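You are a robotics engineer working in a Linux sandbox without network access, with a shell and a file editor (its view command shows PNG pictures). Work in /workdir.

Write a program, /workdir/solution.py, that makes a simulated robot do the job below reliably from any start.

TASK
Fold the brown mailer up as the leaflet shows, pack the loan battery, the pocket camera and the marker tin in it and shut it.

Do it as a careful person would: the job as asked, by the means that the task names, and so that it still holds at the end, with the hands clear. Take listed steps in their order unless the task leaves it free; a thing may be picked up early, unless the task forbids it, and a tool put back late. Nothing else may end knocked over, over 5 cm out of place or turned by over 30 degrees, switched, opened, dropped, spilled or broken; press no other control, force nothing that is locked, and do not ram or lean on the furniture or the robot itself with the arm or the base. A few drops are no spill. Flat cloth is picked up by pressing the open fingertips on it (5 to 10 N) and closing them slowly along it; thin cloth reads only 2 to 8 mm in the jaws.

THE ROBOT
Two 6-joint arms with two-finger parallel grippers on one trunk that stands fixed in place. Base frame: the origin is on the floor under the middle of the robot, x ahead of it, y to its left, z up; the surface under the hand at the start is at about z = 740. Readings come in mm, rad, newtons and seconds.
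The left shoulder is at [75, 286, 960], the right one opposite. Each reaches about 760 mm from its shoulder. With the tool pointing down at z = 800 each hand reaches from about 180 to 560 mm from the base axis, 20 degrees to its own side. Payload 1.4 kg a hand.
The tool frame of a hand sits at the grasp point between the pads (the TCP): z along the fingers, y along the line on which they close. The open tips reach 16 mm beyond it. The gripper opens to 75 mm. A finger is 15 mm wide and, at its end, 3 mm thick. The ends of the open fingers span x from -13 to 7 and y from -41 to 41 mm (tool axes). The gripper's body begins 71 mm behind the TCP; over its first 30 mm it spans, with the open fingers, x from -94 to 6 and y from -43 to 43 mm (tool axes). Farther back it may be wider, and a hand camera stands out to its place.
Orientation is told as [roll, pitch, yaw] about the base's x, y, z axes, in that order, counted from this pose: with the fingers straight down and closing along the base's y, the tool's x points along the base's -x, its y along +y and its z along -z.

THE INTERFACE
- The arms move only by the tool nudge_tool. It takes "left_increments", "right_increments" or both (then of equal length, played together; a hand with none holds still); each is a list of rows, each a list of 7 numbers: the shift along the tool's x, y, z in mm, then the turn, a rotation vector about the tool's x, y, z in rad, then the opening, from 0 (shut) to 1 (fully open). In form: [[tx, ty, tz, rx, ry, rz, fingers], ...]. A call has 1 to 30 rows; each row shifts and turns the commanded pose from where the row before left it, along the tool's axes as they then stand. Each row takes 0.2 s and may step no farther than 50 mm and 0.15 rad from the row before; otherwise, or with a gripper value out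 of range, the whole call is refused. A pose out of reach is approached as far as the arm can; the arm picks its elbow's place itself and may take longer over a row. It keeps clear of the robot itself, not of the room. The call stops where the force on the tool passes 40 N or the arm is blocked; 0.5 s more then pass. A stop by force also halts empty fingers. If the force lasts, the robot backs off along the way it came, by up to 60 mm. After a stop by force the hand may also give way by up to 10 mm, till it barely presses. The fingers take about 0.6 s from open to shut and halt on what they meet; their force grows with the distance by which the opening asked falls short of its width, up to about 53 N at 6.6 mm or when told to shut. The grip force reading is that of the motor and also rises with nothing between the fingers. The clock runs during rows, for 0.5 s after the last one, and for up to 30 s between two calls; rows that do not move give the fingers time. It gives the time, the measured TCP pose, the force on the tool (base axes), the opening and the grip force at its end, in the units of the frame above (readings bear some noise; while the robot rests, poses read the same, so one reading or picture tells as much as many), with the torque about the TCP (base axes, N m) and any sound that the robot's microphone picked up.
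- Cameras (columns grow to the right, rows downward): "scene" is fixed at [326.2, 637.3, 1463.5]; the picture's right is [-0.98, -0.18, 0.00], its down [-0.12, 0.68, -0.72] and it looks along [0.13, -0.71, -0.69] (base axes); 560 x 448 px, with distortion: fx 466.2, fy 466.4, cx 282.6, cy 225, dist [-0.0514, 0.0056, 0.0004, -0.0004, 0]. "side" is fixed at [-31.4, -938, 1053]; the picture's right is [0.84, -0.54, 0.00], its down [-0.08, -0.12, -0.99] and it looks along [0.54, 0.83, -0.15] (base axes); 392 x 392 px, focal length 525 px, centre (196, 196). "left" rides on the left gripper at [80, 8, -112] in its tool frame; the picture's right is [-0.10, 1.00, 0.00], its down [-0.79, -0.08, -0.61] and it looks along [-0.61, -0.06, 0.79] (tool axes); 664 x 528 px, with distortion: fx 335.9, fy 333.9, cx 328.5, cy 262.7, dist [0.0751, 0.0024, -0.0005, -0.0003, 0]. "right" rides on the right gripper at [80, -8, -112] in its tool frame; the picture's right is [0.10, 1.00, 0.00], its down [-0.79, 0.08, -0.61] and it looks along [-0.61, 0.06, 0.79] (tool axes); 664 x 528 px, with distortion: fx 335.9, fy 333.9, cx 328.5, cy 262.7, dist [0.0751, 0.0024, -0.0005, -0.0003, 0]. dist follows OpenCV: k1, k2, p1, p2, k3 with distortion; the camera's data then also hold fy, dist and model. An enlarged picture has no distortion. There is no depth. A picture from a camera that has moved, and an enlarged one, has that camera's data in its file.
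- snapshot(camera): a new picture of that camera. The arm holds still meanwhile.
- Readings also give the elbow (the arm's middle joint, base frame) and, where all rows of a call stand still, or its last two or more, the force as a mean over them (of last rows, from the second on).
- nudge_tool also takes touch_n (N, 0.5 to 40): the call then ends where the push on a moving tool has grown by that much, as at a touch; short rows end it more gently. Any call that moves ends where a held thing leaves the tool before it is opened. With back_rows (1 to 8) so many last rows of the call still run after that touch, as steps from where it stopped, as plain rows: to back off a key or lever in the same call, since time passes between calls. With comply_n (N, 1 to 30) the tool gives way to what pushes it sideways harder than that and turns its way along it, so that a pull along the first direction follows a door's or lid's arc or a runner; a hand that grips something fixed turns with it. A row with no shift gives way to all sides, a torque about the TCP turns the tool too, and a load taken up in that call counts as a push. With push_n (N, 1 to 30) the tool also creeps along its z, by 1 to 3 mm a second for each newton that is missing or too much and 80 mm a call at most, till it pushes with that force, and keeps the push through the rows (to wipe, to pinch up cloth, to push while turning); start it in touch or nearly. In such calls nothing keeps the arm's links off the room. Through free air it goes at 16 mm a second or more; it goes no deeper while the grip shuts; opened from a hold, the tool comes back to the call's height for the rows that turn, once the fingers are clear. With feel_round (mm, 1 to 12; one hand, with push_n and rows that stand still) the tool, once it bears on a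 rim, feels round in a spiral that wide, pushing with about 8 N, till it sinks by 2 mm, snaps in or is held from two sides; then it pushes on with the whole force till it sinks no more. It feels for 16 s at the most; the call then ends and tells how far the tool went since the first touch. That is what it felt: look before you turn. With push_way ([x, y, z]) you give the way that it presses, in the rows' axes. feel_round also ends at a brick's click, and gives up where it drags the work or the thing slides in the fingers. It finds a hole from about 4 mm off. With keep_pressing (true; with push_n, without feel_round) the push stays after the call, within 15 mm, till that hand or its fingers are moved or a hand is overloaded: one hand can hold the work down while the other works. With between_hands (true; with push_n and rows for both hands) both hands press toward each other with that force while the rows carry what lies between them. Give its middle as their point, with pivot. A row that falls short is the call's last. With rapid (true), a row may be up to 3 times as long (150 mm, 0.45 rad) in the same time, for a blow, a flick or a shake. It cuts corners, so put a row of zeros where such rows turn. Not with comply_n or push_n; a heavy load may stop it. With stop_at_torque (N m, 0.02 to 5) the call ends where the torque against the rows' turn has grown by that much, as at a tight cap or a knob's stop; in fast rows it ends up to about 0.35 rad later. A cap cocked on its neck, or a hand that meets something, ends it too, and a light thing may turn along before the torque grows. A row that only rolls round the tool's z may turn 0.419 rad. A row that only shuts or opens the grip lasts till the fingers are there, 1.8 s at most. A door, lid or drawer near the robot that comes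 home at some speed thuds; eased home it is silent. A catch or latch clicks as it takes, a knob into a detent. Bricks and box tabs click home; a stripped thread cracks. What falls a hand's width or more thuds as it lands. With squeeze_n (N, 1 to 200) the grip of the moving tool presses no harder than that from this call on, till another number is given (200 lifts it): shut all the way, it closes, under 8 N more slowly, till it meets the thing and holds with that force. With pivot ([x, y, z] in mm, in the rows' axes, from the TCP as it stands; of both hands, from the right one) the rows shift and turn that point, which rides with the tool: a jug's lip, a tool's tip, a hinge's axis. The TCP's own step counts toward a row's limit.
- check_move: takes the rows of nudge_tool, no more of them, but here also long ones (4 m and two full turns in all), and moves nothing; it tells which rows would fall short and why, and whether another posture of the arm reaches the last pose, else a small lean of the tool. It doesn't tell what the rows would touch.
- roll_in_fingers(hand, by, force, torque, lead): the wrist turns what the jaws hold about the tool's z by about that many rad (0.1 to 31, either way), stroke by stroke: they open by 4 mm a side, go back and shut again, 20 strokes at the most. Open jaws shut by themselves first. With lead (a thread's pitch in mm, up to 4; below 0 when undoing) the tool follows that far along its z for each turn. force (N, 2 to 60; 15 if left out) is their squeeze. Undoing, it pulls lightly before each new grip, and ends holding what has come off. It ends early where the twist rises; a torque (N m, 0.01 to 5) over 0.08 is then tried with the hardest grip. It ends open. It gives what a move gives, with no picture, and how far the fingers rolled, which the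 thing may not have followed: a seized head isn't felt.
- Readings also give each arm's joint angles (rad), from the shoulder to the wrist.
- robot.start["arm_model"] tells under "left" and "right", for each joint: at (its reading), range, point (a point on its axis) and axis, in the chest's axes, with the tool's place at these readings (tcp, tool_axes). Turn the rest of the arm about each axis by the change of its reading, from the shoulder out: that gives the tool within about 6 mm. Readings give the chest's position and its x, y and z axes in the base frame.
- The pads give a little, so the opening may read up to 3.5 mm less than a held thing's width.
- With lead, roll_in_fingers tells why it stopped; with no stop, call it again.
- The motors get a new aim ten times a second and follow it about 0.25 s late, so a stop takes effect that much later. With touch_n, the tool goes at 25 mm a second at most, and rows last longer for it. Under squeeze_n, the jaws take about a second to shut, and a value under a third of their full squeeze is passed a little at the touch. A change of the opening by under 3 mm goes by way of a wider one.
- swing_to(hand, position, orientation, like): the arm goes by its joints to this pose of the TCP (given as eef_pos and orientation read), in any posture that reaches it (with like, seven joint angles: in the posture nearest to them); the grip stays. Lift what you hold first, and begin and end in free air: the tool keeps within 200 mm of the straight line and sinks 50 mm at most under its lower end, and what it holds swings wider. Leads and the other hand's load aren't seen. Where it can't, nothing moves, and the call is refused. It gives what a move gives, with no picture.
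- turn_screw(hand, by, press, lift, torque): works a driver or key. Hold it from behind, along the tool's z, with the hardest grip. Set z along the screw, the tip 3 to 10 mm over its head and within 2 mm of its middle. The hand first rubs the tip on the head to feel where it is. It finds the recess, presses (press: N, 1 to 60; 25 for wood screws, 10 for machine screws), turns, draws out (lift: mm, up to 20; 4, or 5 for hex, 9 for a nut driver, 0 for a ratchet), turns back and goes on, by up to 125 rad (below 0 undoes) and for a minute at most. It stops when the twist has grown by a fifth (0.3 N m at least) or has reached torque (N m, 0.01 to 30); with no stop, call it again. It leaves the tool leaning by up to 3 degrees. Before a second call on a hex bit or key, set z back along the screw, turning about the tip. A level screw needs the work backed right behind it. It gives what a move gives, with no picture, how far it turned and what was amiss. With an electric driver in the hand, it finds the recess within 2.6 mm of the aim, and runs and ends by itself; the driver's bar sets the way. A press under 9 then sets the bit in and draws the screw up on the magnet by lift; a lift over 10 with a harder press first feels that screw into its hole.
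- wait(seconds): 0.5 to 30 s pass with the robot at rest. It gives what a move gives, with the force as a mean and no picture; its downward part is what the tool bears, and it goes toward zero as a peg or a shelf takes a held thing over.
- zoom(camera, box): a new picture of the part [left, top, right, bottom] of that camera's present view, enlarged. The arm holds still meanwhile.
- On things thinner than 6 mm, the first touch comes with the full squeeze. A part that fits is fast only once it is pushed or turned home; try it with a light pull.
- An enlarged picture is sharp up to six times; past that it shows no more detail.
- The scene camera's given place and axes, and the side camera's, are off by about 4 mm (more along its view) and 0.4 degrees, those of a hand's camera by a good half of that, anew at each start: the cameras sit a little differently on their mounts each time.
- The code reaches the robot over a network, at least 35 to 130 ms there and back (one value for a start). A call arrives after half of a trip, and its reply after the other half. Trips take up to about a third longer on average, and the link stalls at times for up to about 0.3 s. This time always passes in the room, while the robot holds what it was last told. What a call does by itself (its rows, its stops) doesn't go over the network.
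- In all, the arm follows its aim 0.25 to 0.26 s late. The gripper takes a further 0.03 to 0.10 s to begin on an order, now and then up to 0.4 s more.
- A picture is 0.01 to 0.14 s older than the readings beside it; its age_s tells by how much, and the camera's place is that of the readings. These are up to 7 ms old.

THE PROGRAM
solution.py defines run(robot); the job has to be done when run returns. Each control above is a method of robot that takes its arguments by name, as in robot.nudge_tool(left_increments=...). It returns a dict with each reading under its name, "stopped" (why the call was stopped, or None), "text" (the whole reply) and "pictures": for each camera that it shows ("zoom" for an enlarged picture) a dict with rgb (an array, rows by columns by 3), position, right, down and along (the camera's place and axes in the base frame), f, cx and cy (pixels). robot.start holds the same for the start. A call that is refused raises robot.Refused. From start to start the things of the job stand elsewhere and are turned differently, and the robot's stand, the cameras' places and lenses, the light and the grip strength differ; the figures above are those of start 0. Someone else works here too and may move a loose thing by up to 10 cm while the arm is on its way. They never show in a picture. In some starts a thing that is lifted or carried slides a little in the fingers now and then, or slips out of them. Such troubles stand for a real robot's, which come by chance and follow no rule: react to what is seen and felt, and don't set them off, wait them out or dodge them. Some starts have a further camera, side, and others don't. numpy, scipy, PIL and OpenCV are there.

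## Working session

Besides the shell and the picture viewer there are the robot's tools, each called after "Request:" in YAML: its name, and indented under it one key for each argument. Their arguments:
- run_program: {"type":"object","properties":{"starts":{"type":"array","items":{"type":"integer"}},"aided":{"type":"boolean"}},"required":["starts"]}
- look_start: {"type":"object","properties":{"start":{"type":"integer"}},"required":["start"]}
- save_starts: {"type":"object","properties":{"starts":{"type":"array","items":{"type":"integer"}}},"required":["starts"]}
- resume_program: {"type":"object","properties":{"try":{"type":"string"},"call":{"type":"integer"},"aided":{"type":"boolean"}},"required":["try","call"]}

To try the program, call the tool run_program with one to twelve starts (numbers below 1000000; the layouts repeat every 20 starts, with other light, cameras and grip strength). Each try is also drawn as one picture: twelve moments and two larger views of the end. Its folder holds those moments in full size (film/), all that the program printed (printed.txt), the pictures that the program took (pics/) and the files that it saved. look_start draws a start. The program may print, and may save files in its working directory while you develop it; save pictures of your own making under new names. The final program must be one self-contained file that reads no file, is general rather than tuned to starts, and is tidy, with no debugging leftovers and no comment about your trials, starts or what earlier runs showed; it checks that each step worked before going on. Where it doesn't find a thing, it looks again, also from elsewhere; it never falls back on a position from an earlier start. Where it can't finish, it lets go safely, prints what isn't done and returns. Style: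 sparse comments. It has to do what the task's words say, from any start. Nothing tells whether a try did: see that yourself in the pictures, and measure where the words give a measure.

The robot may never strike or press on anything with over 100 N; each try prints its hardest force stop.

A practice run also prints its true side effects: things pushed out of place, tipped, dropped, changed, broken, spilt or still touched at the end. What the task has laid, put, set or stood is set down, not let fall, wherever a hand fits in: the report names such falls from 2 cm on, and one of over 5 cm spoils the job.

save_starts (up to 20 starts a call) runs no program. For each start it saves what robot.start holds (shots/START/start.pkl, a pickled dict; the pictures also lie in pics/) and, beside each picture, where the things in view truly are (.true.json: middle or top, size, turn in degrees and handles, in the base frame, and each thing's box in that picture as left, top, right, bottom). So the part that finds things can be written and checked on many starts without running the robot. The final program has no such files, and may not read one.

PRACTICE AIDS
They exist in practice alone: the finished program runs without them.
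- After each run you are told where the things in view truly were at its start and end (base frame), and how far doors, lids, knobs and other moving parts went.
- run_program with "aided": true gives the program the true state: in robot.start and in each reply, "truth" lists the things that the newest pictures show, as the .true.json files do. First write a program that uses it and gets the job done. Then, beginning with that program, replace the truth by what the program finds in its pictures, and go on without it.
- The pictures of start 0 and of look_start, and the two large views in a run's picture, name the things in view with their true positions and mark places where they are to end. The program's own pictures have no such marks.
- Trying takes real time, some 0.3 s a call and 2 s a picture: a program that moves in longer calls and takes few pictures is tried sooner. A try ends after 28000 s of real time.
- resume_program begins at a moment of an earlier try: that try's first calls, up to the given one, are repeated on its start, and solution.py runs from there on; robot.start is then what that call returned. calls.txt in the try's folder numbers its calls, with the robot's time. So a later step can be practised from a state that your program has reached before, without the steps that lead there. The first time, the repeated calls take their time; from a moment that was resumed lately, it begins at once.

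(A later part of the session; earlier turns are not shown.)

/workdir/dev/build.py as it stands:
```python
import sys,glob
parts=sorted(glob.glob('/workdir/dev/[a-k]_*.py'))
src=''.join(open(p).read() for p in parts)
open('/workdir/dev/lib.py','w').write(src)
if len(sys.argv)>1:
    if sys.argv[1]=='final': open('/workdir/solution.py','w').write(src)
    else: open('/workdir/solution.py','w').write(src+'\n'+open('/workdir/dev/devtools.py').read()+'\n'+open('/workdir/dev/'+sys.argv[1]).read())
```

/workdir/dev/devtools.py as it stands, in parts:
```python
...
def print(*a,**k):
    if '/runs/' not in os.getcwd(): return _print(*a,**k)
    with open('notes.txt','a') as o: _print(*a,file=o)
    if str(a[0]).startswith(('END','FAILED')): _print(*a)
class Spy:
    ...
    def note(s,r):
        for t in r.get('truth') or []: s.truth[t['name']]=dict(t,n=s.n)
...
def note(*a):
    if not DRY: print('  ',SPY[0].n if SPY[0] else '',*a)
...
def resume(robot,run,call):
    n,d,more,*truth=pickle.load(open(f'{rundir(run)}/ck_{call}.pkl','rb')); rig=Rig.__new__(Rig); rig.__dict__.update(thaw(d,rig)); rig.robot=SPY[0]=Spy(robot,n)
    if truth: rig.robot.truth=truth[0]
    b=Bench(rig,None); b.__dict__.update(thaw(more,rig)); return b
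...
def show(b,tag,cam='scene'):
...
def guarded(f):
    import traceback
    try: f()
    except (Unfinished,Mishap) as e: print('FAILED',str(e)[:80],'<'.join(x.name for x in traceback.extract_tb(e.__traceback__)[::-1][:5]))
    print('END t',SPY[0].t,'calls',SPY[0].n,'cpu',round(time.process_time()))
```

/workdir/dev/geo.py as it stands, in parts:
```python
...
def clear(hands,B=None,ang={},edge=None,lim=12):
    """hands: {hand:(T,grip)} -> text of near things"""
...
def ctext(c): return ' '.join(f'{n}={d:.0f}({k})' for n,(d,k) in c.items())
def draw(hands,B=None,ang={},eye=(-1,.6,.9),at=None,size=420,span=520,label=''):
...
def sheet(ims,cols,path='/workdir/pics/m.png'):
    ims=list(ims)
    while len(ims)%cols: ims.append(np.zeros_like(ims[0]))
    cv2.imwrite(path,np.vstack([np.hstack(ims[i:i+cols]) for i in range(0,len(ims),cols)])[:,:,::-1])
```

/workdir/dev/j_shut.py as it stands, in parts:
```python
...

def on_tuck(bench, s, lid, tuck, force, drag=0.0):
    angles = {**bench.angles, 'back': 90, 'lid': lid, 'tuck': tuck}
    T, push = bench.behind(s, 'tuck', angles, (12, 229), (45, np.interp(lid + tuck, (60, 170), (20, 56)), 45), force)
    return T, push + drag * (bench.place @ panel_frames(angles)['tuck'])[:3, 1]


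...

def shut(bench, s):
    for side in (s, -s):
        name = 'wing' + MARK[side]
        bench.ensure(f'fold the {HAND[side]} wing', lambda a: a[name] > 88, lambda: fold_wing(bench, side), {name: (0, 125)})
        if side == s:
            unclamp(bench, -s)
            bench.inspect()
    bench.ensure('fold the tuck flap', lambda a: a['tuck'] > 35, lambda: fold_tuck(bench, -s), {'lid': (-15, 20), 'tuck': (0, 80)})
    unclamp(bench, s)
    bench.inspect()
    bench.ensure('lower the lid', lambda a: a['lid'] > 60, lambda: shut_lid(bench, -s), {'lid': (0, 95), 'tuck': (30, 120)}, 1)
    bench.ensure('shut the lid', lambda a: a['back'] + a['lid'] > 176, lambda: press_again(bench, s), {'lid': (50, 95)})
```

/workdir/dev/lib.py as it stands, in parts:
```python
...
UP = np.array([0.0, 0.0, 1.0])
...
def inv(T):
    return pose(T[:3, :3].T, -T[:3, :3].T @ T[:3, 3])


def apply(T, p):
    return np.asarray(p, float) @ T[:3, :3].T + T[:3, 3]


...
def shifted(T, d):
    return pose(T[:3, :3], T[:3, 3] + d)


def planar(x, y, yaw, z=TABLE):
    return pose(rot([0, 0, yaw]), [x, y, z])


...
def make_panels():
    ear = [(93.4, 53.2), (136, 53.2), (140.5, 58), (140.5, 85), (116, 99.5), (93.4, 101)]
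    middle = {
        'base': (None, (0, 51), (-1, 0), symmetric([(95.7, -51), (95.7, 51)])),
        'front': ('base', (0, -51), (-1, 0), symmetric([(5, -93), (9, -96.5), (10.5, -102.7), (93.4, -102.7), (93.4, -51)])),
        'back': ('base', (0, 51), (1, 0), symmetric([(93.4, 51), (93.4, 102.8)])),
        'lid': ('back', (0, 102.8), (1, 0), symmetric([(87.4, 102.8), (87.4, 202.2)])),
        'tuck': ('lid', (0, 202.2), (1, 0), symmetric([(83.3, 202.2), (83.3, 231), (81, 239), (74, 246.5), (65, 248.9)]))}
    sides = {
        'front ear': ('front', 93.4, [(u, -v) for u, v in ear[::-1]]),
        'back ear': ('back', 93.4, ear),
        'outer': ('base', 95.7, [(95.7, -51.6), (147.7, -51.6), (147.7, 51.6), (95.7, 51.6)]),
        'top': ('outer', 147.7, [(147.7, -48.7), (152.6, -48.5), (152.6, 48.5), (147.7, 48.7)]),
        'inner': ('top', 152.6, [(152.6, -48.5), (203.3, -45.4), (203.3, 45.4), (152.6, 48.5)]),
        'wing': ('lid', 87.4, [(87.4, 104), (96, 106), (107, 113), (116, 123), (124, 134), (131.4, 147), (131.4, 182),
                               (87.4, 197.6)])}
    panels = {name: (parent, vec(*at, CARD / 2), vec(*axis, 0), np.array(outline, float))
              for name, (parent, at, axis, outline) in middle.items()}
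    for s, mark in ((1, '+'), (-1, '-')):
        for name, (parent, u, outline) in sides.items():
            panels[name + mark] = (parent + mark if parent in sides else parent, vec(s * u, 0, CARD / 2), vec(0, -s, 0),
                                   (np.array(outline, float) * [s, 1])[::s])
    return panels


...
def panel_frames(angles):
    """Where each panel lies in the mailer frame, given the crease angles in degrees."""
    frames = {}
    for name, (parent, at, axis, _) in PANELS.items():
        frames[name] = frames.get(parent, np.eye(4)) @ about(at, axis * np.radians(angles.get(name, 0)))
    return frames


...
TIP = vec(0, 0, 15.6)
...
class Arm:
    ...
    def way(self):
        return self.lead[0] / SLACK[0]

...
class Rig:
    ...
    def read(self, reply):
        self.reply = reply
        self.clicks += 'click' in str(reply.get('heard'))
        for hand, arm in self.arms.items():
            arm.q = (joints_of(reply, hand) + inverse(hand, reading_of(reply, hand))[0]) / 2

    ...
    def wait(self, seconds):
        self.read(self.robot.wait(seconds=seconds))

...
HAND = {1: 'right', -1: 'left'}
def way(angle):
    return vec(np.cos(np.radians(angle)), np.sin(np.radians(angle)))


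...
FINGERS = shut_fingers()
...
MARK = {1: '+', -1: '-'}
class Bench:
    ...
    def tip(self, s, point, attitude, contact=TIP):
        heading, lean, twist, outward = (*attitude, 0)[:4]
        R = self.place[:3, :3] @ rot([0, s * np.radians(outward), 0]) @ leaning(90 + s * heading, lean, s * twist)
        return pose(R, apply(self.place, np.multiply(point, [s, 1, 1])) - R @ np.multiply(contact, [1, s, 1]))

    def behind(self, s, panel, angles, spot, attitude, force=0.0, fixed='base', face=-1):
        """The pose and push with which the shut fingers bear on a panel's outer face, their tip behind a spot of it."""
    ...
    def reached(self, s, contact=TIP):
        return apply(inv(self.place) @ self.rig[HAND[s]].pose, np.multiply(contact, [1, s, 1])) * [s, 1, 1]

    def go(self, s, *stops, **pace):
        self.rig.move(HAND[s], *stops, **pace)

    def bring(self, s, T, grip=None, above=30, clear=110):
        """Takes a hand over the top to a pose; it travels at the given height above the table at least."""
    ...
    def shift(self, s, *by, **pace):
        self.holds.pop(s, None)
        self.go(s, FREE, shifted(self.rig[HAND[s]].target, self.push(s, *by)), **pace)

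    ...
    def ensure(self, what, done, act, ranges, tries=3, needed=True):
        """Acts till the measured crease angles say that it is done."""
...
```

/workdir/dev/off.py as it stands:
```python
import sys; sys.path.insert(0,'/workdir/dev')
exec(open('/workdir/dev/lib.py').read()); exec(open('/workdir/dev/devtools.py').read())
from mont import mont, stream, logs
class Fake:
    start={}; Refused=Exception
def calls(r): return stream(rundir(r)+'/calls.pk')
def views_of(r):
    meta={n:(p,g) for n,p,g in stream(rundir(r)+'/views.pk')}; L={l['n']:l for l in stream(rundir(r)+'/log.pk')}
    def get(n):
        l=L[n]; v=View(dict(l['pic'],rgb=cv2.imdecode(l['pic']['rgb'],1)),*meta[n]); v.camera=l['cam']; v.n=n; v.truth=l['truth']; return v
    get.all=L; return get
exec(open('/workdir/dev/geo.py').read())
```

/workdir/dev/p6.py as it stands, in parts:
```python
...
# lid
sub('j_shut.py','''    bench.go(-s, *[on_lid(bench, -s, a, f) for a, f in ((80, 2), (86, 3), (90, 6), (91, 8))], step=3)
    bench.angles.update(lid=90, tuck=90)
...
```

```bash
cd /workdir/dev; cat h_items.py
```

```text
# ---------------------------------------------------------------- seeing the three things
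# A thing's frame: origin on the table under its middle (the camera's: of its body), x along its length or its lens.

# Its shapes are (kind, length, width, height): as it stands at first, and as it may lie after a fall.

THINGS = {'battery': (('battery', 70, 40, 26), ('battery', 70, 26, 40)),
          'camera': (('camera', 36, 36, 28), ('camera', 36, 28, 36)),
          'tin': (('tin', 46, 46, 24), ('bare tin', 46, 46, 24), ('wheel', 46, 24, 46))}
CIRCLE = np.array([[*way(a), 0] for a in range(0, 360, 15)])


def footprint(shape):
    kind, length, width, _ = shape
    if 'tin' in kind:
        return CIRCLE[::3] * width / 2
    body = [[x * length / 2, y * width / 2, 0] for x in (-1, 0, 1) for y in (-1, 0, 1)]
    return np.array(body + [[36, -11, 0], [36, 11, 0]] * (kind == 'camera'))


def yellowness(rgb):
    red, blue = tints(rgb)
    return np.clip((-blue - 0.4) / 0.4, 0, 1) * (red > -0.1) * (red < 0.36) * (rgb[..., 1] > 35)


def is_red(rgb):
    red, blue = tints(rgb)
    return (red > 0.42) & (abs(blue + 0.07) < 0.2) & (rgb[..., 0] > 60)


def is_grey(rgb, least=45):
    red, blue = tints(rgb)
    return (red > -0.26) & (red < 0.12) & (abs(blue + 0.02) < 0.13) & (rgb[..., 1] > least)


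def is_black(rgb, white):
    return np.clip((0.5 - rgb.max(-1) / white) / 0.12, 0, 1) * (tints(rgb)[0] > -0.28)


def likeness(view, shape, tries, reach):
    """How well the shape fits the picture at each (x, y, yaw), from 0 to 1; its edges may be off by the reach."""
    kind, length, width, height = shape
    turns, at = Rotation.from_euler('z', -tries[:, 2:]).as_matrix(), np.column_stack([tries[:, :2], np.full(len(tries), TABLE)])
    toward = ((view.place[:3, 3] - at)[:, None] * turns[:, :2]).sum(2) / (view.place[2, 3] - TABLE)

    def colours(points):
        return view.colours(view.project(at[:, None] + np.array(points, float) @ turns))

    def on_wheel(radius, angles, offsets):
        angle, y = np.transpose(list(itertools.product(np.radians(angles), offsets)))
        angle = angle + np.arctan(toward[:, :1]) * np.where(radius > 23, 1, 0.5)
        return is_grey(colours(np.stack([radius * np.sin(angle), y + 0 * angle, 23 + radius * np.cos(angle)], 2)), 70)
    if kind == 'wheel':
        inner, outer = (on_wheel(23, range(-30, 31, 10), (-y, y)) for y in (12 - reach, 12.5 + reach))
        return (inner & ~outer).mean(1) * (1 - on_wheel(24 + reach, (-90, 90), (-6, 0, 6)).mean(1))
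    rim, out = (CIRCLE * width / 2, CIRCLE) if 'tin' in kind else edge_samples(np.array(symmetric([(length / 2, -width / 2),
                                                                                                    (length / 2, width / 2)])), 5)
    if kind == 'battery':
        facing = ((view.place[:3, 3] - at[:, None] - rim @ turns) * (out @ turns)).sum(2) > 0
        rim = rim + np.where(facing, 0, height)[..., None] * UP
        inner, outer = (yellowness(colours(rim + k * out)) for k in (-min(reach, 2.5), reach))
        return np.sqrt(np.clip(inner - outer, 0, 1).mean(1))
    inner, outer = (colours(rim + height * UP + k * reach * out) for k in (-1, 1))
    step = np.log(inner / outer)
    edge = np.minimum(1, abs(step.mean(2)) / 0.25 + step.std(2) / 0.05) * is_grey(inner, 50)
    top = colours(np.vstack([CIRCLE[::3] * r for r in (4, 8, 12)]) + height * UP)
    if 'tin' in kind:
        return edge.mean(1) * (np.minimum(1, is_red(top).mean(1) / 0.4) if kind == 'tin' else is_grey(top, 60).mean(1))
    light, axis = np.median(top[..., 1], 1)[:, None], height / 2 + 10
    barrel = np.array([(x, y, axis - abs(y) / 3) for x in (24, 28, 32) for y in (-6, 0, 6)])
    lens, *others = (is_black(colours(barrel @ rot(k * np.pi / 2 * UP).T), light).mean(1) for k in range(4))
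    stray = np.max(np.array(others) * (np.array([toward[:, 1], -toward[:, 0], -toward[:, 1]]) < 0.15), 0)
    beyond = is_black(colours([(54, y, axis) for y in (-6, 0, 6)]), light).mean(1)
    edge *= ((step.mean(2) > 0) | ~is_grey(outer)) * (1 - yellowness(outer))
    return edge.mean(1) * is_grey(top, 85).mean(1) * (0.5 + 0.5 * lens) * (1 - 0.18 * beyond) * (1 - 0.15 * stray)


def fit_thing(view, shape, place):
    """The thing's place near a guess, and how well it fits there."""
    x = vec(*place[:2, 3], yaw_of(place))
    steps = np.stack(np.meshgrid(range(-2, 3), range(-2, 3), [0] if 'tin' in shape[0] else range(-2, 3)), -1).reshape(-1, 3)
    for size, reach in ((3, 4), (1.5, 2.5), (0.8, 1.6)):
        tries = x + steps * size * [1, 1, 0.03]
        scores = likeness(view, shape, tries, reach)
        x = np.average(tries, 0, np.exp((scores - scores.max()) / 0.03))
    return planar(*x), likeness(view, shape, x[None], 2.5)[0]


def find_shape(view, shape, allowed):
    """The best place for a shape among the allowed cells of the grid, and how well it fits."""
    kind, rgb = shape[0], from_above(view, shape[3])
    if kind == 'battery':
        likely = share_of(yellowness(rgb) > 0.8, 55) > 0.15
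    elif kind == 'tin':
        likely = share_of(is_red(rgb), 18) > 0.3
    else:
        likely = (share_of(is_grey(rgb, 70), 20) > 0.7) & ((share_of(rgb.max(2) < 75, 70) > 0.02) | (kind != 'camera'))
        likely &= share_of(yellowness(rgb) > 0.8, 48) < 0.12
    spots = GRID[::2, ::2][likely & allowed][:, :2]
    if not len(spots):
        return np.eye(4), 0.0
    yaws = np.radians([0] if 'tin' in kind else np.arange(0, 360, 15) if kind == 'camera' else np.arange(0, 180, 10))
    scores = np.array([likeness(view, shape, np.column_stack([spots, np.full(len(spots), yaw)]), 4) for yaw in yaws])
    fits = []
    for _ in range(3):
        i, j = np.unravel_index(scores.argmax(), scores.shape)
        fits.append(fit_thing(view, shape, planar(*spots[j], yaws[i])))
        scores[:, np.linalg.norm(spots - spots[j], axis=1) < 12] = 0
    return max(fits, key=lambda fit: fit[1])


def share_of(mask, size):
    return cv2.blur(np.float32(mask), (int(size / GRID_STEP),) * 2)[::2, ::2]


def find_thing(bench, view, name, near=None, least=0.72):
    """The thing's place, how well it fits, and its shape; or None. Off the mat it is only looked for near a given spot."""
    cells, ground = GRID[::2, ::2], from_above(view)
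    allowed = share_of(is_mat(ground) | is_card(ground), 100) > 0.12
    if near is not None:
        allowed |= np.linalg.norm(cells[..., :2] - near[:2], axis=2) < 125
    allowed &= np.linalg.norm(cells - view.place[:3, 3], axis=2) < 2.1 * (view.place[2, 3] - TABLE)
    allowed &= cells[..., 0] > bench.table.edge + 10
    fits = []
    for i, shape in enumerate(THINGS[name] if name in bench.fallen else THINGS[name][:1]):
        place, share = find_shape(view, shape, allowed)
        fits.append((place, share - 0.03 * (i > 0), shape))
        for other in set(bench.things) - {name}:
            allowed &= np.linalg.norm(cells - bench.things[other][:3, 3], axis=2) > 32
    best = max(fits, key=lambda fit: fit[1])
    return best if best[1] > least else None


# ---------------------------------------------------------------- handling the things

PACKING_LEAN = 33
HAND_BULK = np.array([*itertools.product((6, -19, -44, -69, -94), (-43, 0, 43), (-71, -90)),
                      *itertools.product((-75, -14), (-25, 25), (-115, -145, -175, -205, -240)),
                      *itertools.product((68, 106), (-24, 24), (-102, -138)), (15, 0, -120), (42, 0, -120)], float)


def hand_points(T, width):
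    fingers = FINGERS[::5] + np.sign(FINGERS[::5, 1:2]) * [0, width / 2, 0]
    return apply(T, np.vstack([fingers, fingers * [1, -1, 1], HAND_BULK]))


def raised_card(bench):
    frames = stacked(bench.place, bench.angles)[EDGE_PANEL[::2]]
    card = np.einsum('nij,nj->ni', frames[:, :3, :3], EDGE_POINTS[::2]) + frames[:, :3, 3]
    return np.vstack([card[card[:, 2] > TABLE + 12], [[0, 0, 0]]])


def room(bench, s, T, width, ignore=None):
    """What a hand has to spare at a pose and above it, as a share of what it should have: in reach, from robot, mailer and things."""
    reach = min(bench.rig[HAND[s]].solve(shifted(T, z * UP))[1] / 0.3 for z in (0, 60))
    if reach < 0:
        return reach
    P = hand_points(T, width)
    others = [apply(place, footprint(bench.shapes[name]) + z * UP) for name, place in bench.things.items() if name != ignore for z in (12, bench.shapes[name][3])]
    card = cdist(np.vstack([P + z * UP for z in (0, 40, 80)]), raised_card(bench)).min()
    return min(reach, (P[:, 0].min() - 175) / 25, (card - 16) / 16, (cdist(P, np.vstack([*others, [[0, 0, 0]]])).min() - 8) / 12)


def beside(bench, s):
    return bench.tip(s, (235, -10, 140), (10, 30, 0))


def travel(bench, s, T, grip, clear):
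    """Brings a hand to a pose by the simplest of several ways that keeps it off the mailer."""
    rig, hand, card = bench.rig, HAND[s], raised_card(bench)

    def spare(X):
        return min(cdist(hand_points(X, 75), card).min(), 20 + 300 * rig[hand].solve(X)[1])

    def rank(route):
        height, *stops = route
        poses = []
        for A, B in zip([rig[hand].target] + stops, stops):
            up, down = raised(A, height), raised(B, height)
            poses += between(A, up, 25) + [row[0] for row in rig.sweep(hand, down, start=up)] + between(down, B, 25)
        return min(enough, *map(spare, poses))
    enough = min(32, spare(rig[hand].target) - 3, spare(T) - 3)
    height, *stops = max(((clear, T), (clear, beside(bench, s), T), (clear + 70, T), (clear + 70, beside(bench, s), T), (clear + 150, T)), key=rank)
    if height > clear or len(stops) > 1:
        note('detour', height, len(stops))
    for stop in stops:
        bench.bring(s, stop, grip, 0, height)


def grasp_pose(place, turn, lean, tilt=0.0):
    R = place[:3, :3] @ rot([0, 0, np.radians(turn)]) @ rot([np.radians(tilt), 0, 0]) @ leaning(0, lean)
    return pose(R, place[:3, 3] + (15 + 6 * way(lean)[1]) * UP - R @ [0, 0, 9])


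def grasps(bench, name, place, packing):
    """The ways to grasp a thing there, best first, as (room, side, turn, lean)."""
    kind, found = bench.shapes[name][0], []
    turns = range(0, 360, 20 if 'tin' in kind else 90 if kind == 'camera' and not packing else 180)
    for s, hand in HAND.items():
        across = max(0, s * place[1, 3])
        for turn in turns if across < 130 else ():
            aside = abs(wrap(yaw_of(place) + np.radians(turn - heading_to(hand, place[:3, 3]))))
            for lean in (PACKING_LEAN,) if packing else (PACKING_LEAN, 20, 6, 41, 49):
                if aside < 2.1 and distance_to(hand, place[:3, 3]) < 720:
                    spare = room(bench, s, grasp_pose(place, turn, lean), opening_for(bench.shapes[name], turn), name)
                    rank = min(spare, 1) - 0.1 * aside - abs(lean - 28) / 100 - across / 200 - 0.5 * (name == 'camera' and turn % 180 > 0)
                    found.append((rank, spare, s, turn, lean))
    return [grasp[1:] for grasp in sorted(found, reverse=True) if grasp[1] > 0.1]


def width_for(shape, turn):
    return 54 if shape[0] == 'camera' and turn % 180 else shape[2]


def opening_for(shape, turn):
    return min(75, width_for(shape, turn) + 24)


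def gripped(shape, place, turn):
    """The spot of a thing that comes between the fingers."""
    return place @ pose(p=[9 * (width_for(shape, turn) == 54), 0, 0])


def go_round(bench, s, grip=None):
    """Takes a hand to the side of the mailer, if its lid is up."""
    if bench.angles['back'] > 45 and gap(bench.rig[HAND[s]].target, parked(HAND[s]))[0] > 20:
        travel(bench, s, beside(bench, s), grip, 110)


def look_at(bench, spot, distance):
    """A picture of a spot by the hand that is nearer to it; None if it cannot get there."""
    s = 1 if spot[1] < bench.place[1, 3] else -1
    for farther, lean, twist in [(d, lean, twist) for d in (0, 50, 110) for twist in (0, -45, 45) for lean in (-15, 5, 25)]:
        T = viewpoint(bench.rig, HAND[s], vec(*spot[:2], TABLE), distance + farther, lean, twist)
        if T is not None and room(bench, s, T, 75) > 0.4:
            if bench.reached(s)[0] < 150:
                go_round(bench, s)
            travel(bench, s, T, 1.0, 100)
            return bench.rig.look(HAND[s])
    return None


def locate(bench, name):
    """Finds a thing with a hand camera: where it was, else where the scene camera shows it, else all over the mat."""
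    table, last = bench.table, bench.things.pop(name)[:3, 3] if name in bench.things else None

    def spots():
        if last is not None:
            yield last, 220
            yield last, 330
        found = find_thing(bench, bench.rig.look('scene', vec(table.edge + 220, table.middle, TABLE), 380), name, last)
        if found is not None:
            yield found[0][:3, 3], 220
        for y in (table.right + 70, table.left - 70, table.middle):
            for x in (90, 260, 420):
                yield vec(table.edge + x, y), 330
    for least in (0.72, 0.55):
        for spot, distance in spots():
            for again in range(3):
                view = look_at(bench, spot, distance)
                found = None if view is None else find_thing(bench, view, name, last, least)
                if found is None:
                    break
                off = np.linalg.norm(found[0][:2, 3] - spot[:2])
                if off < 10 or found[1] > 0.84 and (off < 45 or again):
                    bench.things[name], _, bench.shapes[name] = found
                    return
                spot, distance = found[0][:3, 3], 220 + 50 * (off < 45)
        bench.fallen.add(name)
    raise Unfinished('the ' + name + ' was not found')


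def take(bench, name, s, turn, lean):
    """Grasps and lifts a thing, if it is still where it was seen."""
    rig, hand, place = bench.rig, HAND[s], bench.things[name]
    T = grasp_pose(gripped(bench.shapes[name], place, turn), turn, lean)
    travel(bench, s, shifted(T, 45 * UP), opening_for(bench.shapes[name], turn) / 75, 80)
    now, share = fit_thing(rig.look(hand), bench.shapes[name], place)
    note('hover', name, round(share, 2), difference(inv(place) @ now)[[0, 1, 5]] * [1, 1, 57])
    if share < 0.45 or gap(now, place)[0] > 9:
        raise Mishap('it has moved')
    bench.go(s, T, step=10)
    rig.grasp(hand, 30)
    bench.go(s, shifted(T, 14 * UP), step=7)
    check_hold(bench, name, s, turn)


def check_hold(bench, name, s, turn):
    note('width', name, bench.rig.width(HAND[s]))
    if abs(bench.rig.width(HAND[s]) + 1.5 - width_for(bench.shapes[name], turn)) > 5:
        raise Mishap('it is not in the fingers')


def put(bench, name, s, turn, T, spare, above):
    travel(bench, s, shifted(T, above * UP), None, 72)
    check_hold(bench, name, s, turn)
    bench.go(s, shifted(T, 10 * UP), shifted(T, -2 * UP), step=7)
    note('put', name, bench.rig[HAND[s]].pose[:3, 3] - T[:3, 3])
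    if gap(T, bench.rig[HAND[s]].pose)[0] > 14:
        bench.go(s, shifted(T, above * UP))
        raise Mishap('something is in the way')
    bench.go(s, min(1.0, (width_for(bench.shapes[name], turn) + 2 * spare) / 75))
    bench.go(s, shifted(T, (above + 15) * UP), step=12)


def carry(bench, name, grasp, place, into_box=False, tilt=0.0):
    """Takes a thing to a place; where that fails with the thing in the hand, it is put back."""
    s, turn, lean = grasp
    bench.rig.dropped = None
    try:
        take(bench, name, s, turn, lean)
        if into_box:
            go_round(bench, s)
        put(bench, name, s, turn, grasp_pose(gripped(bench.shapes[name], place, turn), turn, lean, tilt), *((2.2, 62) if into_box else (7, 35)))
    except Mishap:
        if bench.rig[HAND[s]].grip == 0 and bench.rig.width(HAND[s]) > 15:
            T = grasp_pose(gripped(bench.shapes[name], bench.things[name], turn), turn, lean)
            if gap(T, bench.rig[HAND[s]].target)[0] > 30:
                if into_box:
                    go_round(bench, s)
                travel(bench, s, shifted(T, 35 * UP), None, 72)
            bench.go(s, T, 1.0, step=8)
        if bench.rig.dropped is not None:
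            bench.things[name] = planar(*bench.rig.dropped[:2, 3], 0)
            bench.fallen.add(name)
        raise
    bench.things[name] = place


# ---------------------------------------------------------------- making room

class Table:
    """The mat, and how far each spot of it is from anything else."""

    def __init__(self, views, blank):
        mat = np.any([is_mat(from_above(view)) for view in views], 0) | (blank_mask(blank, GRID.shape[:2], GRID[0, 0, :2], GRID_STEP) > 0)
        _, labels, stats, _ = cv2.connectedComponentsWithStats(cv2.morphologyEx(np.uint8(mat), cv2.MORPH_OPEN, np.ones((7, 7), np.uint8)))
        mat = labels == 1 + stats[1:, 4].argmax()
        x, y = GRID[..., 0], GRID[..., 1]
        bare = mat & (cv2.dilate(blank_mask(blank, mat.shape, GRID[0, 0, :2], GRID_STEP), np.ones((11, 11), np.uint8)) == 0)
        self.edge = x[bare.sum(1) > 25, 0].min() - 12
        self.right, self.left = y[0, bare.sum(0) > 25][[0, -1]]
        self.middle = (self.right + self.left) / 2
        near = (x > self.edge) & (x < self.edge + 395) & (y > self.right - 12) & (y < self.left + 45)
        self.clearance = cv2.distanceTransform(np.uint8((near | mat) & (x > self.edge)), cv2.DIST_L2, 3) * GRID_STEP

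    def spare(self, points):
        rows, columns = np.moveaxis(np.int32((points[..., :2] - GRID[0, 0, :2]) / GRID_STEP), -1, 0)
        return self.clearance[np.clip(rows, 0, len(GRID) - 1), np.clip(columns, 0, GRID.shape[1] - 1)]


# Where the blank lies and the hands pass low, as (u, u, v, v) in the mailer frame, with +u on the leading side.
BLANK_ZONES = ((-204, 204, -52, 52), (-141, 141, -103, 103), (-132, 132, 103, 200), (-84, 84, 200, 249))
BACK_ZONES = BLANK_ZONES + ((-266, 238, -60, 60), (100, 305, 122, 238), (130, 215, 60, 122))
SIDE_ZONES = ((-266, 376, -76, 26), (-266, 238, -76, 60), (-238, 232, -76, 100), (-212, 212, -103, 152), (215, 320, -190, -130),
              (-95, 95, -130, -103))


def outside(points, zones):
    """How far points lie outside all zones, each given as (mailer place, leading side, rectangles)."""
    least = np.full(points.shape[:-1], np.inf)
    for place, s, boxes in zones:
        u, v, _ = np.moveaxis(apply(inv(place), points), -1, 0)
        for u0, u1, v0, v1 in boxes:
            du, dv = np.maximum(u0 - s * u, s * u - u1), np.maximum(v0 - v, v - v1)
            least = np.minimum(least, np.minimum(np.maximum(du, dv), 0) + np.hypot(np.maximum(du, 0), np.maximum(dv, 0)))
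    return least


def find_spot(bench, name, grasp, zones, wishes):
    """Where a hand can set a thing down outside the zones, best also outside the wished ones, and pick it up for packing."""
    s, turn, lean = grasp
    hand, spots = HAND[s], GRID[::4, ::4].reshape(-1, 3)
    spots = spots[(bench.table.spare(spots) > 30) & (abs(distance_to(hand, spots.T) - 420) < 240) & (s * spots[:, 1] < 60)]
    spots = spots[outside(spots, zones) > 20]
    others = [place[:3, 3] for other, place in bench.things.items() if other != name]
    apart = cdist(spots, others + [np.zeros(3)]).min(1)
    options = []
    for aside in (0, -30, 30, -60, 60):
        yaws = np.radians(heading_to(hand, spots.T) + aside - turn)
        points = spots[:, None] + np.einsum('nij,kj->nki', Rotation.from_euler('z', yaws[:, None]).as_matrix(), footprint(bench.shapes[name]))
        far = np.clip((spots[:, 0] - bench.table.edge - 330) / 3, 0, 15)
        spare = np.minimum(outside(points, zones), bench.table.spare(points) - 6 - far[:, None]).min(1)
        rank = np.minimum(spare, 15) + np.clip(outside(points, wishes).min(1), -10, 15) - abs(aside) / 30
        rank -= np.linalg.norm(spots - bench.things[name][:3, 3], axis=1) / 150
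        rank -= np.clip(100 - apart, 0, None) / 2
        free = (spare > 2) & (apart > 78)
        options += [(r, *spot[:2], yaw) for r, spot, yaw in zip(rank[free], spots[free], yaws[free])]
    for _, *where in sorted(options, reverse=True)[:900]:
        place = planar(*where)
        if room(bench, s, grasp_pose(gripped(bench.shapes[name], place, turn), turn, lean), width_for(bench.shapes[name], turn) + 14, name) > 0.3:
            if grasps(bench, name, place, True):
                return place
    return None


def move_aside(bench, name, zones, wishes=()):
    for _, *grasp in grasps(bench, name, bench.things[name], False)[:4]:
        place = find_spot(bench, name, grasp, zones, wishes)
        if place is not None:
            return carry(bench, name, grasp, place)
    draw_nearer(bench, name)


def draw_nearer(bench, name, press=4.0):
    """Presses the fingertips on a thing that cannot be grasped where it is, and slides it to a better place."""
    place, options = bench.things[name], []
    others = [other[:3, 3] for key, other in bench.things.items() if key != name] + [np.zeros(3)]
    for (s, hand), lean, aside in itertools.product(HAND.items(), (20, 38, 52), range(-90, 91, 30)):
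        heading = heading_to(hand, place[:3, 3])
        R, along = leaning(heading, lean), -vec(*way(heading + aside), 0)
        T = pose(R, place[:3, 3] + bench.shapes[name][3] * UP - 6 * along - R @ PAD)
        track = place[:3, 3] + np.outer((25, 50, 75), along)
        spare = min(*(room(bench, s, shifted(T, d * along), 0, name) for d in (0, 75)), (bench.table.spare(track[-1]) - 20) / 20,
                    (cdist(track, others).min() - 62) / 15, (cdist(track, raised_card(bench)).min() - 50) / 20)
        if spare > 0 and s * place[1, 3] < 130:
            good = bool(grasps(bench, name, shifted(place, 75 * along), False))
            options.append((good + min(spare, 1) - abs(aside) / 120, len(options), s, T, along))
    if not options:
        raise Mishap('there is no way to move it aside')
    *_, s, T, along = max(options)
    note('draw nearer', name, s, along)
    travel(bench, s, shifted(T, 20 * UP), 0.0, 80)
    bench.go(s, T, -press * UP, step=10)
    bench.go(s, press * (0.5 * along - UP), shifted(T, 75 * along), step=7)
    bench.go(s, FREE, shifted(T, 70 * along + 50 * UP))
    bench.things[name] = shifted(place, 70 * along)


def clear_zones(bench, zones, wishes=()):
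    """Moves the things out of the zones."""
    def in_the_way(name):
        return outside(apply(bench.things[name], footprint(bench.shapes[name])), zones).min() < 1
    if not any(in_the_way(name) for name in THINGS):
        return
    if bench.holds:
        bench.let_go()
    bench.park()
    for name in list(THINGS) * 4:
        if in_the_way(name):
            try:
                locate(bench, name)
                if in_the_way(name):
                    move_aside(bench, name, zones, wishes)
                    locate(bench, name)
            except Mishap as mishap:
                print('While trying to move the ' + name + ':', mishap)
                bench.let_go()
            for s in HAND:
                go_round(bench, s)
            bench.park()
    if any(in_the_way(name) for name in THINGS):
        raise Unfinished('could not make room for folding')
```

```bash
cd /workdir/dev; cat ang.py; for r in "61s34 470 495" "61s25 542 563" "61s23 540 563" "61s27 481 502"; do echo == $r; python3 ang.py $r; done
```

```text
"""python3 ang.py 61s23 call..: all true angles at a call"""
exec(open('/workdir/dev/off.py').read())
r=sys.argv[1]; tr={}; f=open(rundir(r)+'/log.pk','rb'); want=sorted(map(int,sys.argv[2:]))
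while want:
    try: e=pickle.load(f)
    except EOFError: e=dict(n=10**6,truth=[])
    while want and e['n']>want[0]:
        print(want.pop(0),' '.join(f"{short(k)}={tr['brown mailer '+n]['now']:.0f}" for k,n in TN.items() if n and 'brown mailer '+n in tr and 'ear' not in k))
    for t in e['truth'] or []: tr[t['name']]=t
== 61s34 470 495
470 F=89 B=84 lid=2 tuck=44 o+=89 t+=90 i+=90 w+=94 o-=89 t-=92 i-=87 w-=94
495 F=92 B=92 lid=54 tuck=53 o+=90 t+=90 i+=90 w+=94 o-=90 t-=92 i-=87 w-=93
== 61s25 542 563
542 F=85 B=85 lid=2 tuck=47 o+=89 t+=91 i+=88 w+=93 o-=89 t-=90 i-=89 w-=94
563 F=84 B=92 lid=66 tuck=20 o+=90 t+=91 i+=88 w+=93 o-=90 t-=90 i-=89 w-=93
== 61s23 540 563
540 F=88 B=84 lid=-2 tuck=51 o+=89 t+=89 i+=90 w+=93 o-=89 t-=90 i-=89 w-=93
563 F=84 B=92 lid=82 tuck=95 o+=90 t+=89 i+=90 w+=93 o-=90 t-=90 i-=89 w-=93
== 61s27 481 502
481 F=88 B=88 lid=1 tuck=46 o+=90 t+=93 i+=86 w+=92 o-=90 t-=91 i-=88 w-=93
502 F=89 B=92 lid=67 tuck=41 o+=90 t+=93 i+=86 w+=92 o-=90 t-=91 i-=88 w-=93
```

```bash
cd /workdir/dev; cat > t20.py <<'E'
exec(open('/workdir/dev/off.py').read())
base={'front':88,'back':91,'wing+':93,'wing-':93,**{n+m:90 for n in('outer','top','inner','front ear','back ear') for m in'+-'}}
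def ontuck(b,s,lid,t,u=-30,h=45,tw=45,ln=(20,56)):
    return b.behind(s,'tuck',{**base,'lid':lid,'tuck':t},(u,229),(h,np.interp(lid+t,(60,170),ln),tw))[0]
KEYS=((0,50),(15,70),(30,100),(35,112),(50,113),(63,113),(73,108))
def test(att,contact,u=90,v=-35,**kw):
    worst={}
    for s,xc in ((1,390),(-1,390),(1,440),(-1,440)):
        b=Bench(None,planar(xc,10,-np.pi/2)); H=b.tip(s,(u,v,54),att,contact)
        for lid,t in KEYS:
            for k,(d,w) in clear({HAND[s]:(H,0),HAND[-s]:(ontuck(b,-s,lid,t,**kw),0)},b.place,{**base,'lid':lid,'tuck':t},None,25).items():
                k=k.replace(HAND[s][0]+':','A:').replace(HAND[-s][0]+':','B:').replace(MARK[s],'A').replace(MARK[-s],'B')
                if k in('B:tuck','A:topA','A:innerA','A:outerA','A:front earA','A:front'): continue
                if d<worst.get(k,(99,))[0]: worst[k]=(d,f'{w} {s} {xc} {lid}')
    return worst
for att,c in (((75,60,-90),(0,-2.4,15.6)),((75,60,90),(0,2.4,15.6)),((60,60,-90),(0,-2.4,15.6)),((75,55,0),(6,0,15.6)),((60,55,0),(6,0,15.6)),((75,45,0),(6,0,15.6))):
    print(att,ctext(test(att,c)))
E
python3 build.py; python3 t20.py
```

```text
(75, 60, -90) B:lid=12(tip 1 390 73) A:wingA=-1(tip 1 390 73) A:tuck=5(tip 1 390 73) A:lid=13(tip 1 390 73) B:front=-1(tip 1 390 73) B:reach=17( -1 440 0)
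(75, 60, 90) A:reach=-27( -1 440 0) B:lid=12(tip 1 390 73) A:wingA=-0(tip -1 390 73) A:tuck=3(tip 1 390 73) A:lid=13(tip 1 390 73) B:front=-1(tip 1 390 73) B:reach=17( -1 440 0)
(60, 60, -90) B:lid=12(tip 1 390 73) A:wingA=-1(tip 1 390 63) A:tuck=4(tip 1 390 63) B:front=-1(tip 1 390 73) A:lid=12(tip 1 390 73) B:reach=17( -1 440 0)
(75, 55, 0) B:lid=12(tip 1 390 73) A:tuck=1(tip 1 390 63) A:wingA=-1(tip 1 390 63) A:lid=-0(tip 1 390 63) arms=24(body/finger 1 390 30) B:front=-1(tip 1 390 73) B:reach=17( -1 440 0)
(60, 55, 0) B:lid=12(tip 1 390 73) A:tuck=0(tip 1 390 63) A:wingA=-1(tip 1 390 50) arms=14(body/finger 1 390 30) A:lid=-1(tip 1 390 63) B:front=-1(tip 1 390 73) B:reach=17( -1 440 0)
(75, 45, 0) A:tuck=-0(tip 1 390 50) A:wingA=-1(tip 1 390 73) B:lid=12(tip 1 390 73) arms=6(body/finger 1 390 30) A:lid=-1(tip 1 390 63) B:front=-1(tip 1 390 73) B:reach=17( -1 440 0)
```

```bash
cd /workdir/dev; sed -i '/^for att,c in/,$d' t20.py; cat >> t20.py <<'E'
for att,c in (((90,60,-90),(0,-2.4,15.6)),((85,52,-90),(0,-2.4,15.6)),((95,55,-90),(0,-2.4,15.6))):
    print(att,ctext(test(att,c,90.5,-41)))
b=Bench(None,planar(410,10,-np.pi/2)); s=1
sheet([draw({HAND[s]:(b.tip(s,(90.5,-41,54),(90,55,-90),(0,-2.4,15.6)),0),HAND[-s]:(ontuck(b,-s,lid,t),0)},b.place,{**base,'lid':lid,'tuck':t},eye=e,span=330) for lid,t in((0,50),(35,112),(70,110)) for e in((-1,-.3,.5),(0,1,.05))],2)
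E
python3 t20.py
```

```text
(90, 60, -90) B:lid=12(tip 1 390 73) A:wingA=1(tip 1 390 73) A:tuck=4(tip 1 390 73) A:lid=12(tip 1 390 73) B:front=-1(tip 1 390 73) B:reach=17( -1 440 0)
(85, 52, -90) B:lid=12(tip 1 390 73) A:wingA=1(tip 1 390 73) A:lid=11(tip 1 390 73) A:tuck=3(tip 1 390 73) B:front=-1(tip 1 390 73) B:reach=17( -1 440 0)
(95, 55, -90) A:wingA=-0(tip 1 390 73) B:lid=12(tip 1 390 73) A:lid=9(tip -1 390 73) A:tuck=4(tip 1 390 73) B:front=-1(tip 1 390 73) B:reach=17( -1 440 0)
```

View /workdir/pics/m.png

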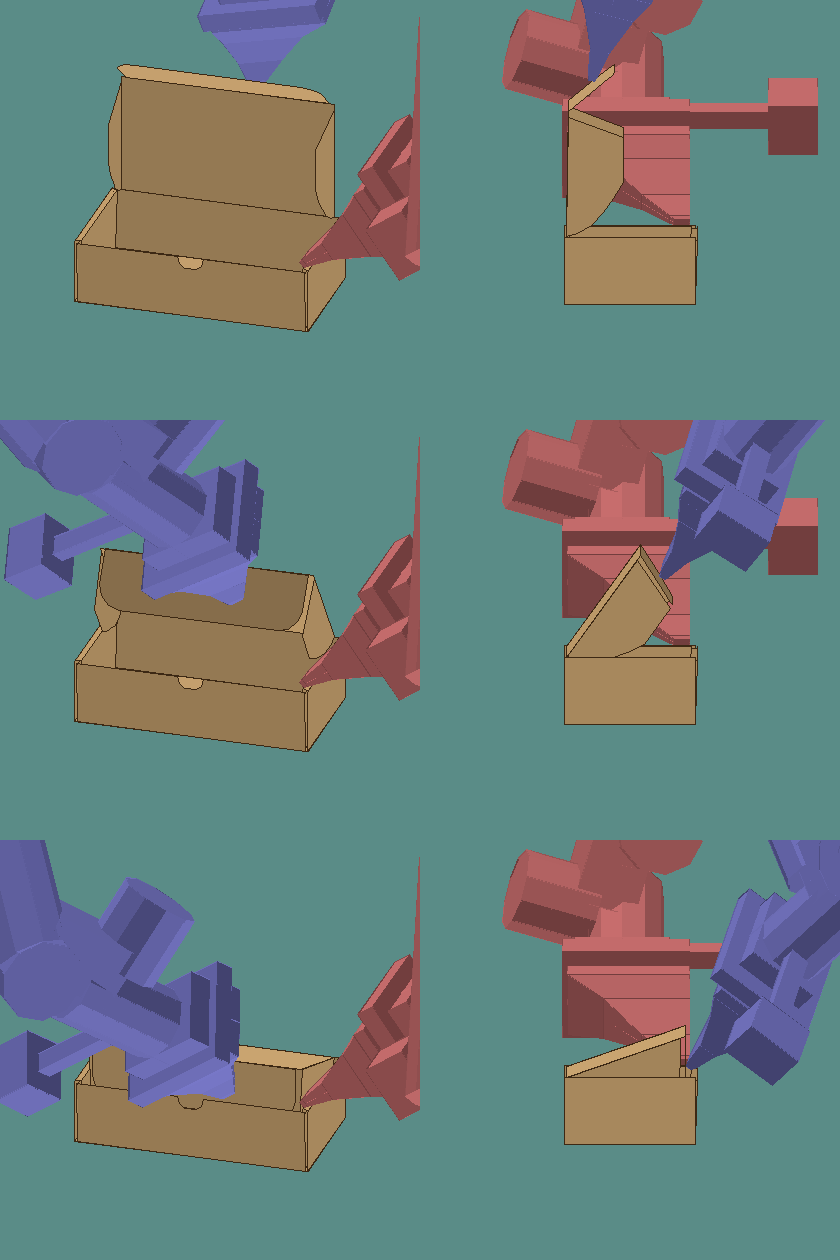

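```bash
cd /workdir/dev; cat ed1.py; cat > p12.py <<'E'
from ed1 import sub, between
s=open('j_shut.py').read()
a=s.index('def on_tuck'); b=s.index('def shut(bench')
s=s[:a]+'''def weigh_down(bench, s):
    """Holds the box by the front end of a side wall, out of the lid's way."""
    if bench.holds.get(s) != 'corner':
        bench.bring(s, bench.tip(s, (91, -41, 55), (88, 57, -90), (0, -2.4, 15.6)), 0.0, 20, 100)
        bench.go(s, -8 * UP)
        note('corner', bench.reached(s, (0, -2.4, 15.6)))
        bench.holds[s] = 'corner'


def on_tuck(bench, s, back, lid, tuck, force):
    """The pose and push with which a fingertip bends the tuck flap and, by friction on it, draws the lid along."""
    angles = {**bench.angles, 'back': back, 'lid': lid, 'tuck': tuck}
    T, push = bench.behind(s, 'tuck', angles, (-30, 229), (45, np.interp(lid + tuck, (60, 170), (20, 56)), 45), force)
    out, up = way(tuck)
    drag = (min(1.8 * lid, 20 + 0.5 * lid) - force * (27 + 99 * out)) / (99 * up)
    return T, push + drag * (bench.place @ panel_frames(angles)['tuck'])[:3, 1]


def tuck_in(bench, s, most=113):
    """Steers the tuck flap in behind the front wall. Bent much farther, it would not keep the lid shut."""
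    back, lid, tuck = (bench.angles[name] for name in ('back', 'lid', 'tuck'))
    weigh_down(bench, -s)
    bench.bring(s, on_tuck(bench, s, back, lid, tuck - 14, 0)[0], 0.0, 20, 225)
    bent = max(35, lid + 4)
    bench.go(s, *[on_tuck(bench, s, np.interp(t, (0, 0.3), (back, 91)), lid + (bent - lid) * t, tuck + (most - tuck) * t,
                          np.interp(t, (0, 0.6, 1), (0.3, 2.2, 2.8))) for t in np.linspace(0, 1, 9)], step=5)
    bench.angles.update(back=91, lid=bent, tuck=most)
    aim, trim = on_tuck(bench, s, 91, bent, most, 0)[0], np.zeros(3)
    for goal in (max(bent, 46), max(bent, 56), 72):
        show(bench, 'steered %s %s' % (bench.reached(s) - apply(inv(bench.place) @ aim, TIP) * [s, 1, 1], trim))
        trim = np.clip(trim + 0.8 * (aim - bench.rig[HAND[s]].pose)[:3, 3], -8, 8)
        stops = [on_tuck(bench, s, 91, a, np.interp(a, (64, 72), (most, most - 4)), 2.6) for a in np.linspace(bench.angles['lid'], goal, 5)]
        bench.go(s, *[(shifted(T, trim), push) for T, push in stops], step=5)
        aim, bench.angles['lid'] = stops[-1][0], goal
    show(bench, 'entered %s' % (bench.reached(s) - apply(inv(bench.place) @ aim, TIP) * [s, 1, 1]))
    bench.shift(s, 0, -14, 3, step=5)
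    bench.shift(s, 20, -20, 30)
    bench.angles['tuck'] = 98


def press_lid(bench, s):
    """Presses the lid down near its front edge."""
    def at(lid, force=0.0):
        return bench.behind(s, 'lid', {**bench.angles, 'back': 91, 'lid': lid}, (10, 186), (60, 35, 0), force)
    if -s in bench.holds:
        bench.shift(-s, 12, 0, 12, step=8)
        bench.shift(-s, 40, 0, 30)
    bench.bring(s, at(min(bench.angles['lid'], 80) - 6)[0], 0.0, 15, 130)
    bench.go(s, *[at(a, f) for a, f in ((76, 1), (82, 2), (87, 3), (90, 6), (91, 8))], step=3)
    bench.angles.update(lid=90, tuck=90)
    show(bench, 'pressed')
    bench.rig.wait(20)
    bench.shift(s, 0, 0, 40, step=6)
    show(bench, 'released')
    bench.rig.wait(10)


'''+s[b:]
a=s.index("    bench.ensure('lower the lid'")
s=s[:a]+'''    shut_lid(bench, -s)


def shut_lid(bench, s):
    bench.ensure('tuck the flap in', lambda a: a['lid'] > 60, lambda: tuck_in(bench, s), {'lid': (0, 95), 'tuck': (30, 120)}, 4)
    bench.ensure('shut the lid', lambda a: a['back'] + a['lid'] > 176, lambda: press_lid(bench, s), {'lid': (50, 95)})
'''
open('j_shut.py','w').write(s)
E
python3 p12.py; cat > x12.py <<'E'
def run(robot):
    b=resume(robot,'61s34',470)
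    guarded(lambda:shut_lid(b,-b.lead))
E
python3 build.py; python3 - <<'E'
exec(open('/workdir/dev/off.py').read())
for s in (1,-1):
    b=Bench(None,planar(410,10,-np.pi/2)); T=b.tip(s,(91,-41,55),(88,57,-90),(0,-2.4,15.6)); P=apply(inv(b.place)@T,FINGERS); print(P[P[:,2].argmin()])
E
python3 build.py x12.py
```

```text
import re
def sub(f,a,b,count=1):
    s=open(f).read()
    assert a in s,(f,a)
    open(f,'w').write(s.replace(a,b,count))
def between(f,a,b,new):
    s=open(f).read(); i=s.index(a); j=s.index(b,i) if b else len(s)
    open(f,'w').write(s[:i]+new+s[j:])
[ 90.8 -47.   55. ]
[-90.8 -47.   55. ]
```

Request:
resume_program:
  try: "061_start34"
  call: 470
  aided: true

```text
start 34: the program crashed; ended at 945 s after 6 calls; force stops 0; side effects: kit box flap is still touched; kit box left roll is still touched; picture: runs/062_start34/film.png
truly, at the start (base frame, mm): brown mailer middle [397.0, 130.0, 741.0], turned -105.0 degrees; loan battery middle [466.0, 350.0, 753.0], turned 179.0 degrees; brown mailer inside top [401.0, 129.0, 742.0], turned -105.0 degrees; pocket camera middle [566.0, -256.0, 753.0], turned 8.0 degrees; marker tin middle [519.0, -162.0, 752.0], turned 42.0 degrees; brown mailer front wall middle [323.0, 149.0, 741.0], turned to 0.0 degrees (shut 90.0, open 0.0); brown mailer left front ear middle [353.0, 260.0, 741.0], turned to -0.0 degrees (shut 90.0, open 0.0); brown mailer left outer wall middle [428.0, 248.0, 741.0], turned to 0.0 degrees (shut 90.0, open 0.0); brown mailer left wall top middle [435.0, 275.0, 741.0], turned to -0.0 degrees (shut 90.0, open 0.0); brown mailer left inner wall middle [442.0, 302.0, 741.0], turned to -0.0 degrees (shut 90.0, open 0.0); marker block middle [359.0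, -445.0, 752.0], turned 82.0 degrees; brown mailer left back ear middle [499.0, 222.0, 741.0], turned to 0.0 degrees (shut 90.0, open 0.0); brown mailer back wall middle [471.0, 110.0, 741.0], turned to -0.0 degrees (shut 90.0, open 0.0); brown mailer right front ear middle [295.0, 37.0, 741.0], turned to 0.0 degrees (shut 90.0, open 0.0); marker block middle [359.0, -545.0, 752.0], turned 6.0 degrees; brown mailer right outer wall middle [366.0, 12.0, 741.0], turned to 0.0 degrees (shut 90.0, open 0.0)
truly, at the end (base frame, mm): brown mailer middle [392.0, 12.0, 741.0], turned -91.0 degrees; loan battery middle [400.0, 69.0, 755.0], turned 179.0 degrees; brown mailer inside top [396.0, 11.0, 742.0], turned -91.0 degrees; pocket camera middle [392.0, -50.0, 756.0], turned -82.0 degrees; marker tin middle [397.0, 9.0, 754.0], turned 16.0 degrees; brown mailer tuck flap middle [365.0, 12.0, 850.0], turned to 103.3 degrees (shut 90.0, open 0.0); brown mailer left front ear middle [365.0, 106.0, 766.0], turned to 89.5 degrees (shut 90.0, open 0.0); brown mailer left wall top middle [394.0, 105.0, 793.0], turned to 93.2 degrees (shut 90.0, open 0.0); brown mailer left lid wing middle [397.0, 98.0, 820.0], turned to 93.5 degrees (shut 90.0, open 0.0); brown mailer left outer wall middle [394.0, 107.0, 767.0], turned to 89.8 degrees (shut 90.0, open 0.0); brown mailer left inner wall middle [394.0, 102.0, 767.0], turned to 86.0 degrees (shut 90.0, open 0.0); brown mailer lid middle [411.0, 11.0, 831.0], turned to 40.3 degrees (shut 90.0, open 0.0); brown mailer left back ear middle [423.0, 105.0, 765.0], turned to 89.5 degrees (shut 90.0, open 0.0); brown mailer front wall middle [341.0, 13.0, 767.0], turned to 88.5 degrees (shut 90.0, open 0.0); brown mailer right lid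 wing middle [393.0, -75.0, 820.0], turned to 93.9 degrees (shut 90.0, open 0.0); brown mailer back wall middle [443.0, 11.0, 767.0], turned to 90.3 degrees (shut 90.0, open 0.0)
truly, parts that move: brown mailer front wall turns from 90 (shut) to 0 (open) degrees: 0 at the start, 0 to 150.8 on the way, 88.5 at the end; brown mailer left front ear turns from 90 (shut) to 0 (open) degrees: -0 at the start, -23.7 to 150.1 on the way, 89.5 at the end; brown mailer left outer wall turns from 90 (shut) to 0 (open) degrees: 0 at the start, -0.1 to 90.5 on the way, 89.8 at the end; brown mailer left wall top turns from 90 (shut) to 0 (open) degrees: -0 at the start, -0.5 to 100.7 on the way, 93.2 at the end; brown mailer left inner wall turns from 90 (shut) to 0 (open) degrees: -0 at the start, -0 to 109.2 on the way, 86 at the end; brown mailer left back ear turns from 90 (shut) to 0 (open) degrees: 0 at the start, -13.7 to 141.1 on the way, 89.5 at the end; brown mailer back wall turns from 90 (shut) to 0 (open) degrees: -0 at the start, -0.6 to 92.1 on the way, 90.3 at the end; brown mailer right front ear turns from 90 (shut) to 0 (open) degrees: 0 at the start, -23.7 to 147.8 on the way, 89.4 at the end
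Traceback (most recent call last):
  File "solution.py", line 2379, in run
    guarded(lambda:shut_lid(b,-b.lead))
    ~~~~~~~^^^^^^^^^^^^^^^^^^^^^^^^^^^^
  File "solution.py", line 2373, in guarded
    try: f()
         ~^^
  File "solution.py", line 2379, in <lambda>
    guarded(lambda:shut_lid(b,-b.lead))
                   ~~~~~~~~^^^^^^^^^^^
  File "solution.py", line 2098, in shut_lid
    bench.ensure('tuck the flap in', lambda a: a['lid'] > 60, lambda: tuck_in(bench, s), {'lid': (0, 95), 'tuck': (30, 120)}, 4)
    ~~~~~~~~~~~~^^^^^^^^^^^^^^^^^^^^^^^^^^^^^^^^^^^^^^^^^^^^^^^^^^^^^^^^^^^^^^^^^^^^^^^^^^^^^^^^^^^^^^^^^^^^^^^^^^^^^^^^^^^^^^^^
  File "solution.py", line 1061, in ensure
    act()
    ~~~^^
  File "solution.py", line 2098, in <lambda>
    bench.ensure('tuck the flap in', lambda a: a['lid'] > 60, lambda: tuck_in(bench, s), {'lid': (0, 95), 'tuck': (30, 120)}, 4)
                                                                      ~~~~~~~^^^^^^^^^^
  File "solution.py", line 2056, in tuck_in
    show(bench, 'steered %s %s' % (bench.reached(s) - apply(inv(bench.place) @ aim, TIP) * [s, 1, 1], trim))
    ~~~~^^^^^^^^^^^^^^^^^^^^^^^^^^^^^^^^^^^^^^^^^^^^^^^^^^^^^^^^^^^^^^^^^^^^^^^^^^^^^^^^^^^^^^^^^^^^^^^^^^^^
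  File "solution.py", line 2317, in show
    if cam=='scene': rig.look('scene',apply(b.place,[0,30,40]),230)
                     ~~~~~~~~^^^^^^^^^^^^^^^^^^^^^^^^^^^^^^^^^^^^^^
  File "solution.py", line 2274, in look
    v=_look(self,*a); v.n=self.robot.n; v.camera=a[0]
  File "solution.py", line 591, in look
    whole = View(self.robot.start['pictures'][camera], self.scene_error @ self.scene)
                 ~~~~~~~~~~~~~~~~~~~~~~~~~~~~^^^^^^^^
KeyError: 'scene'
```

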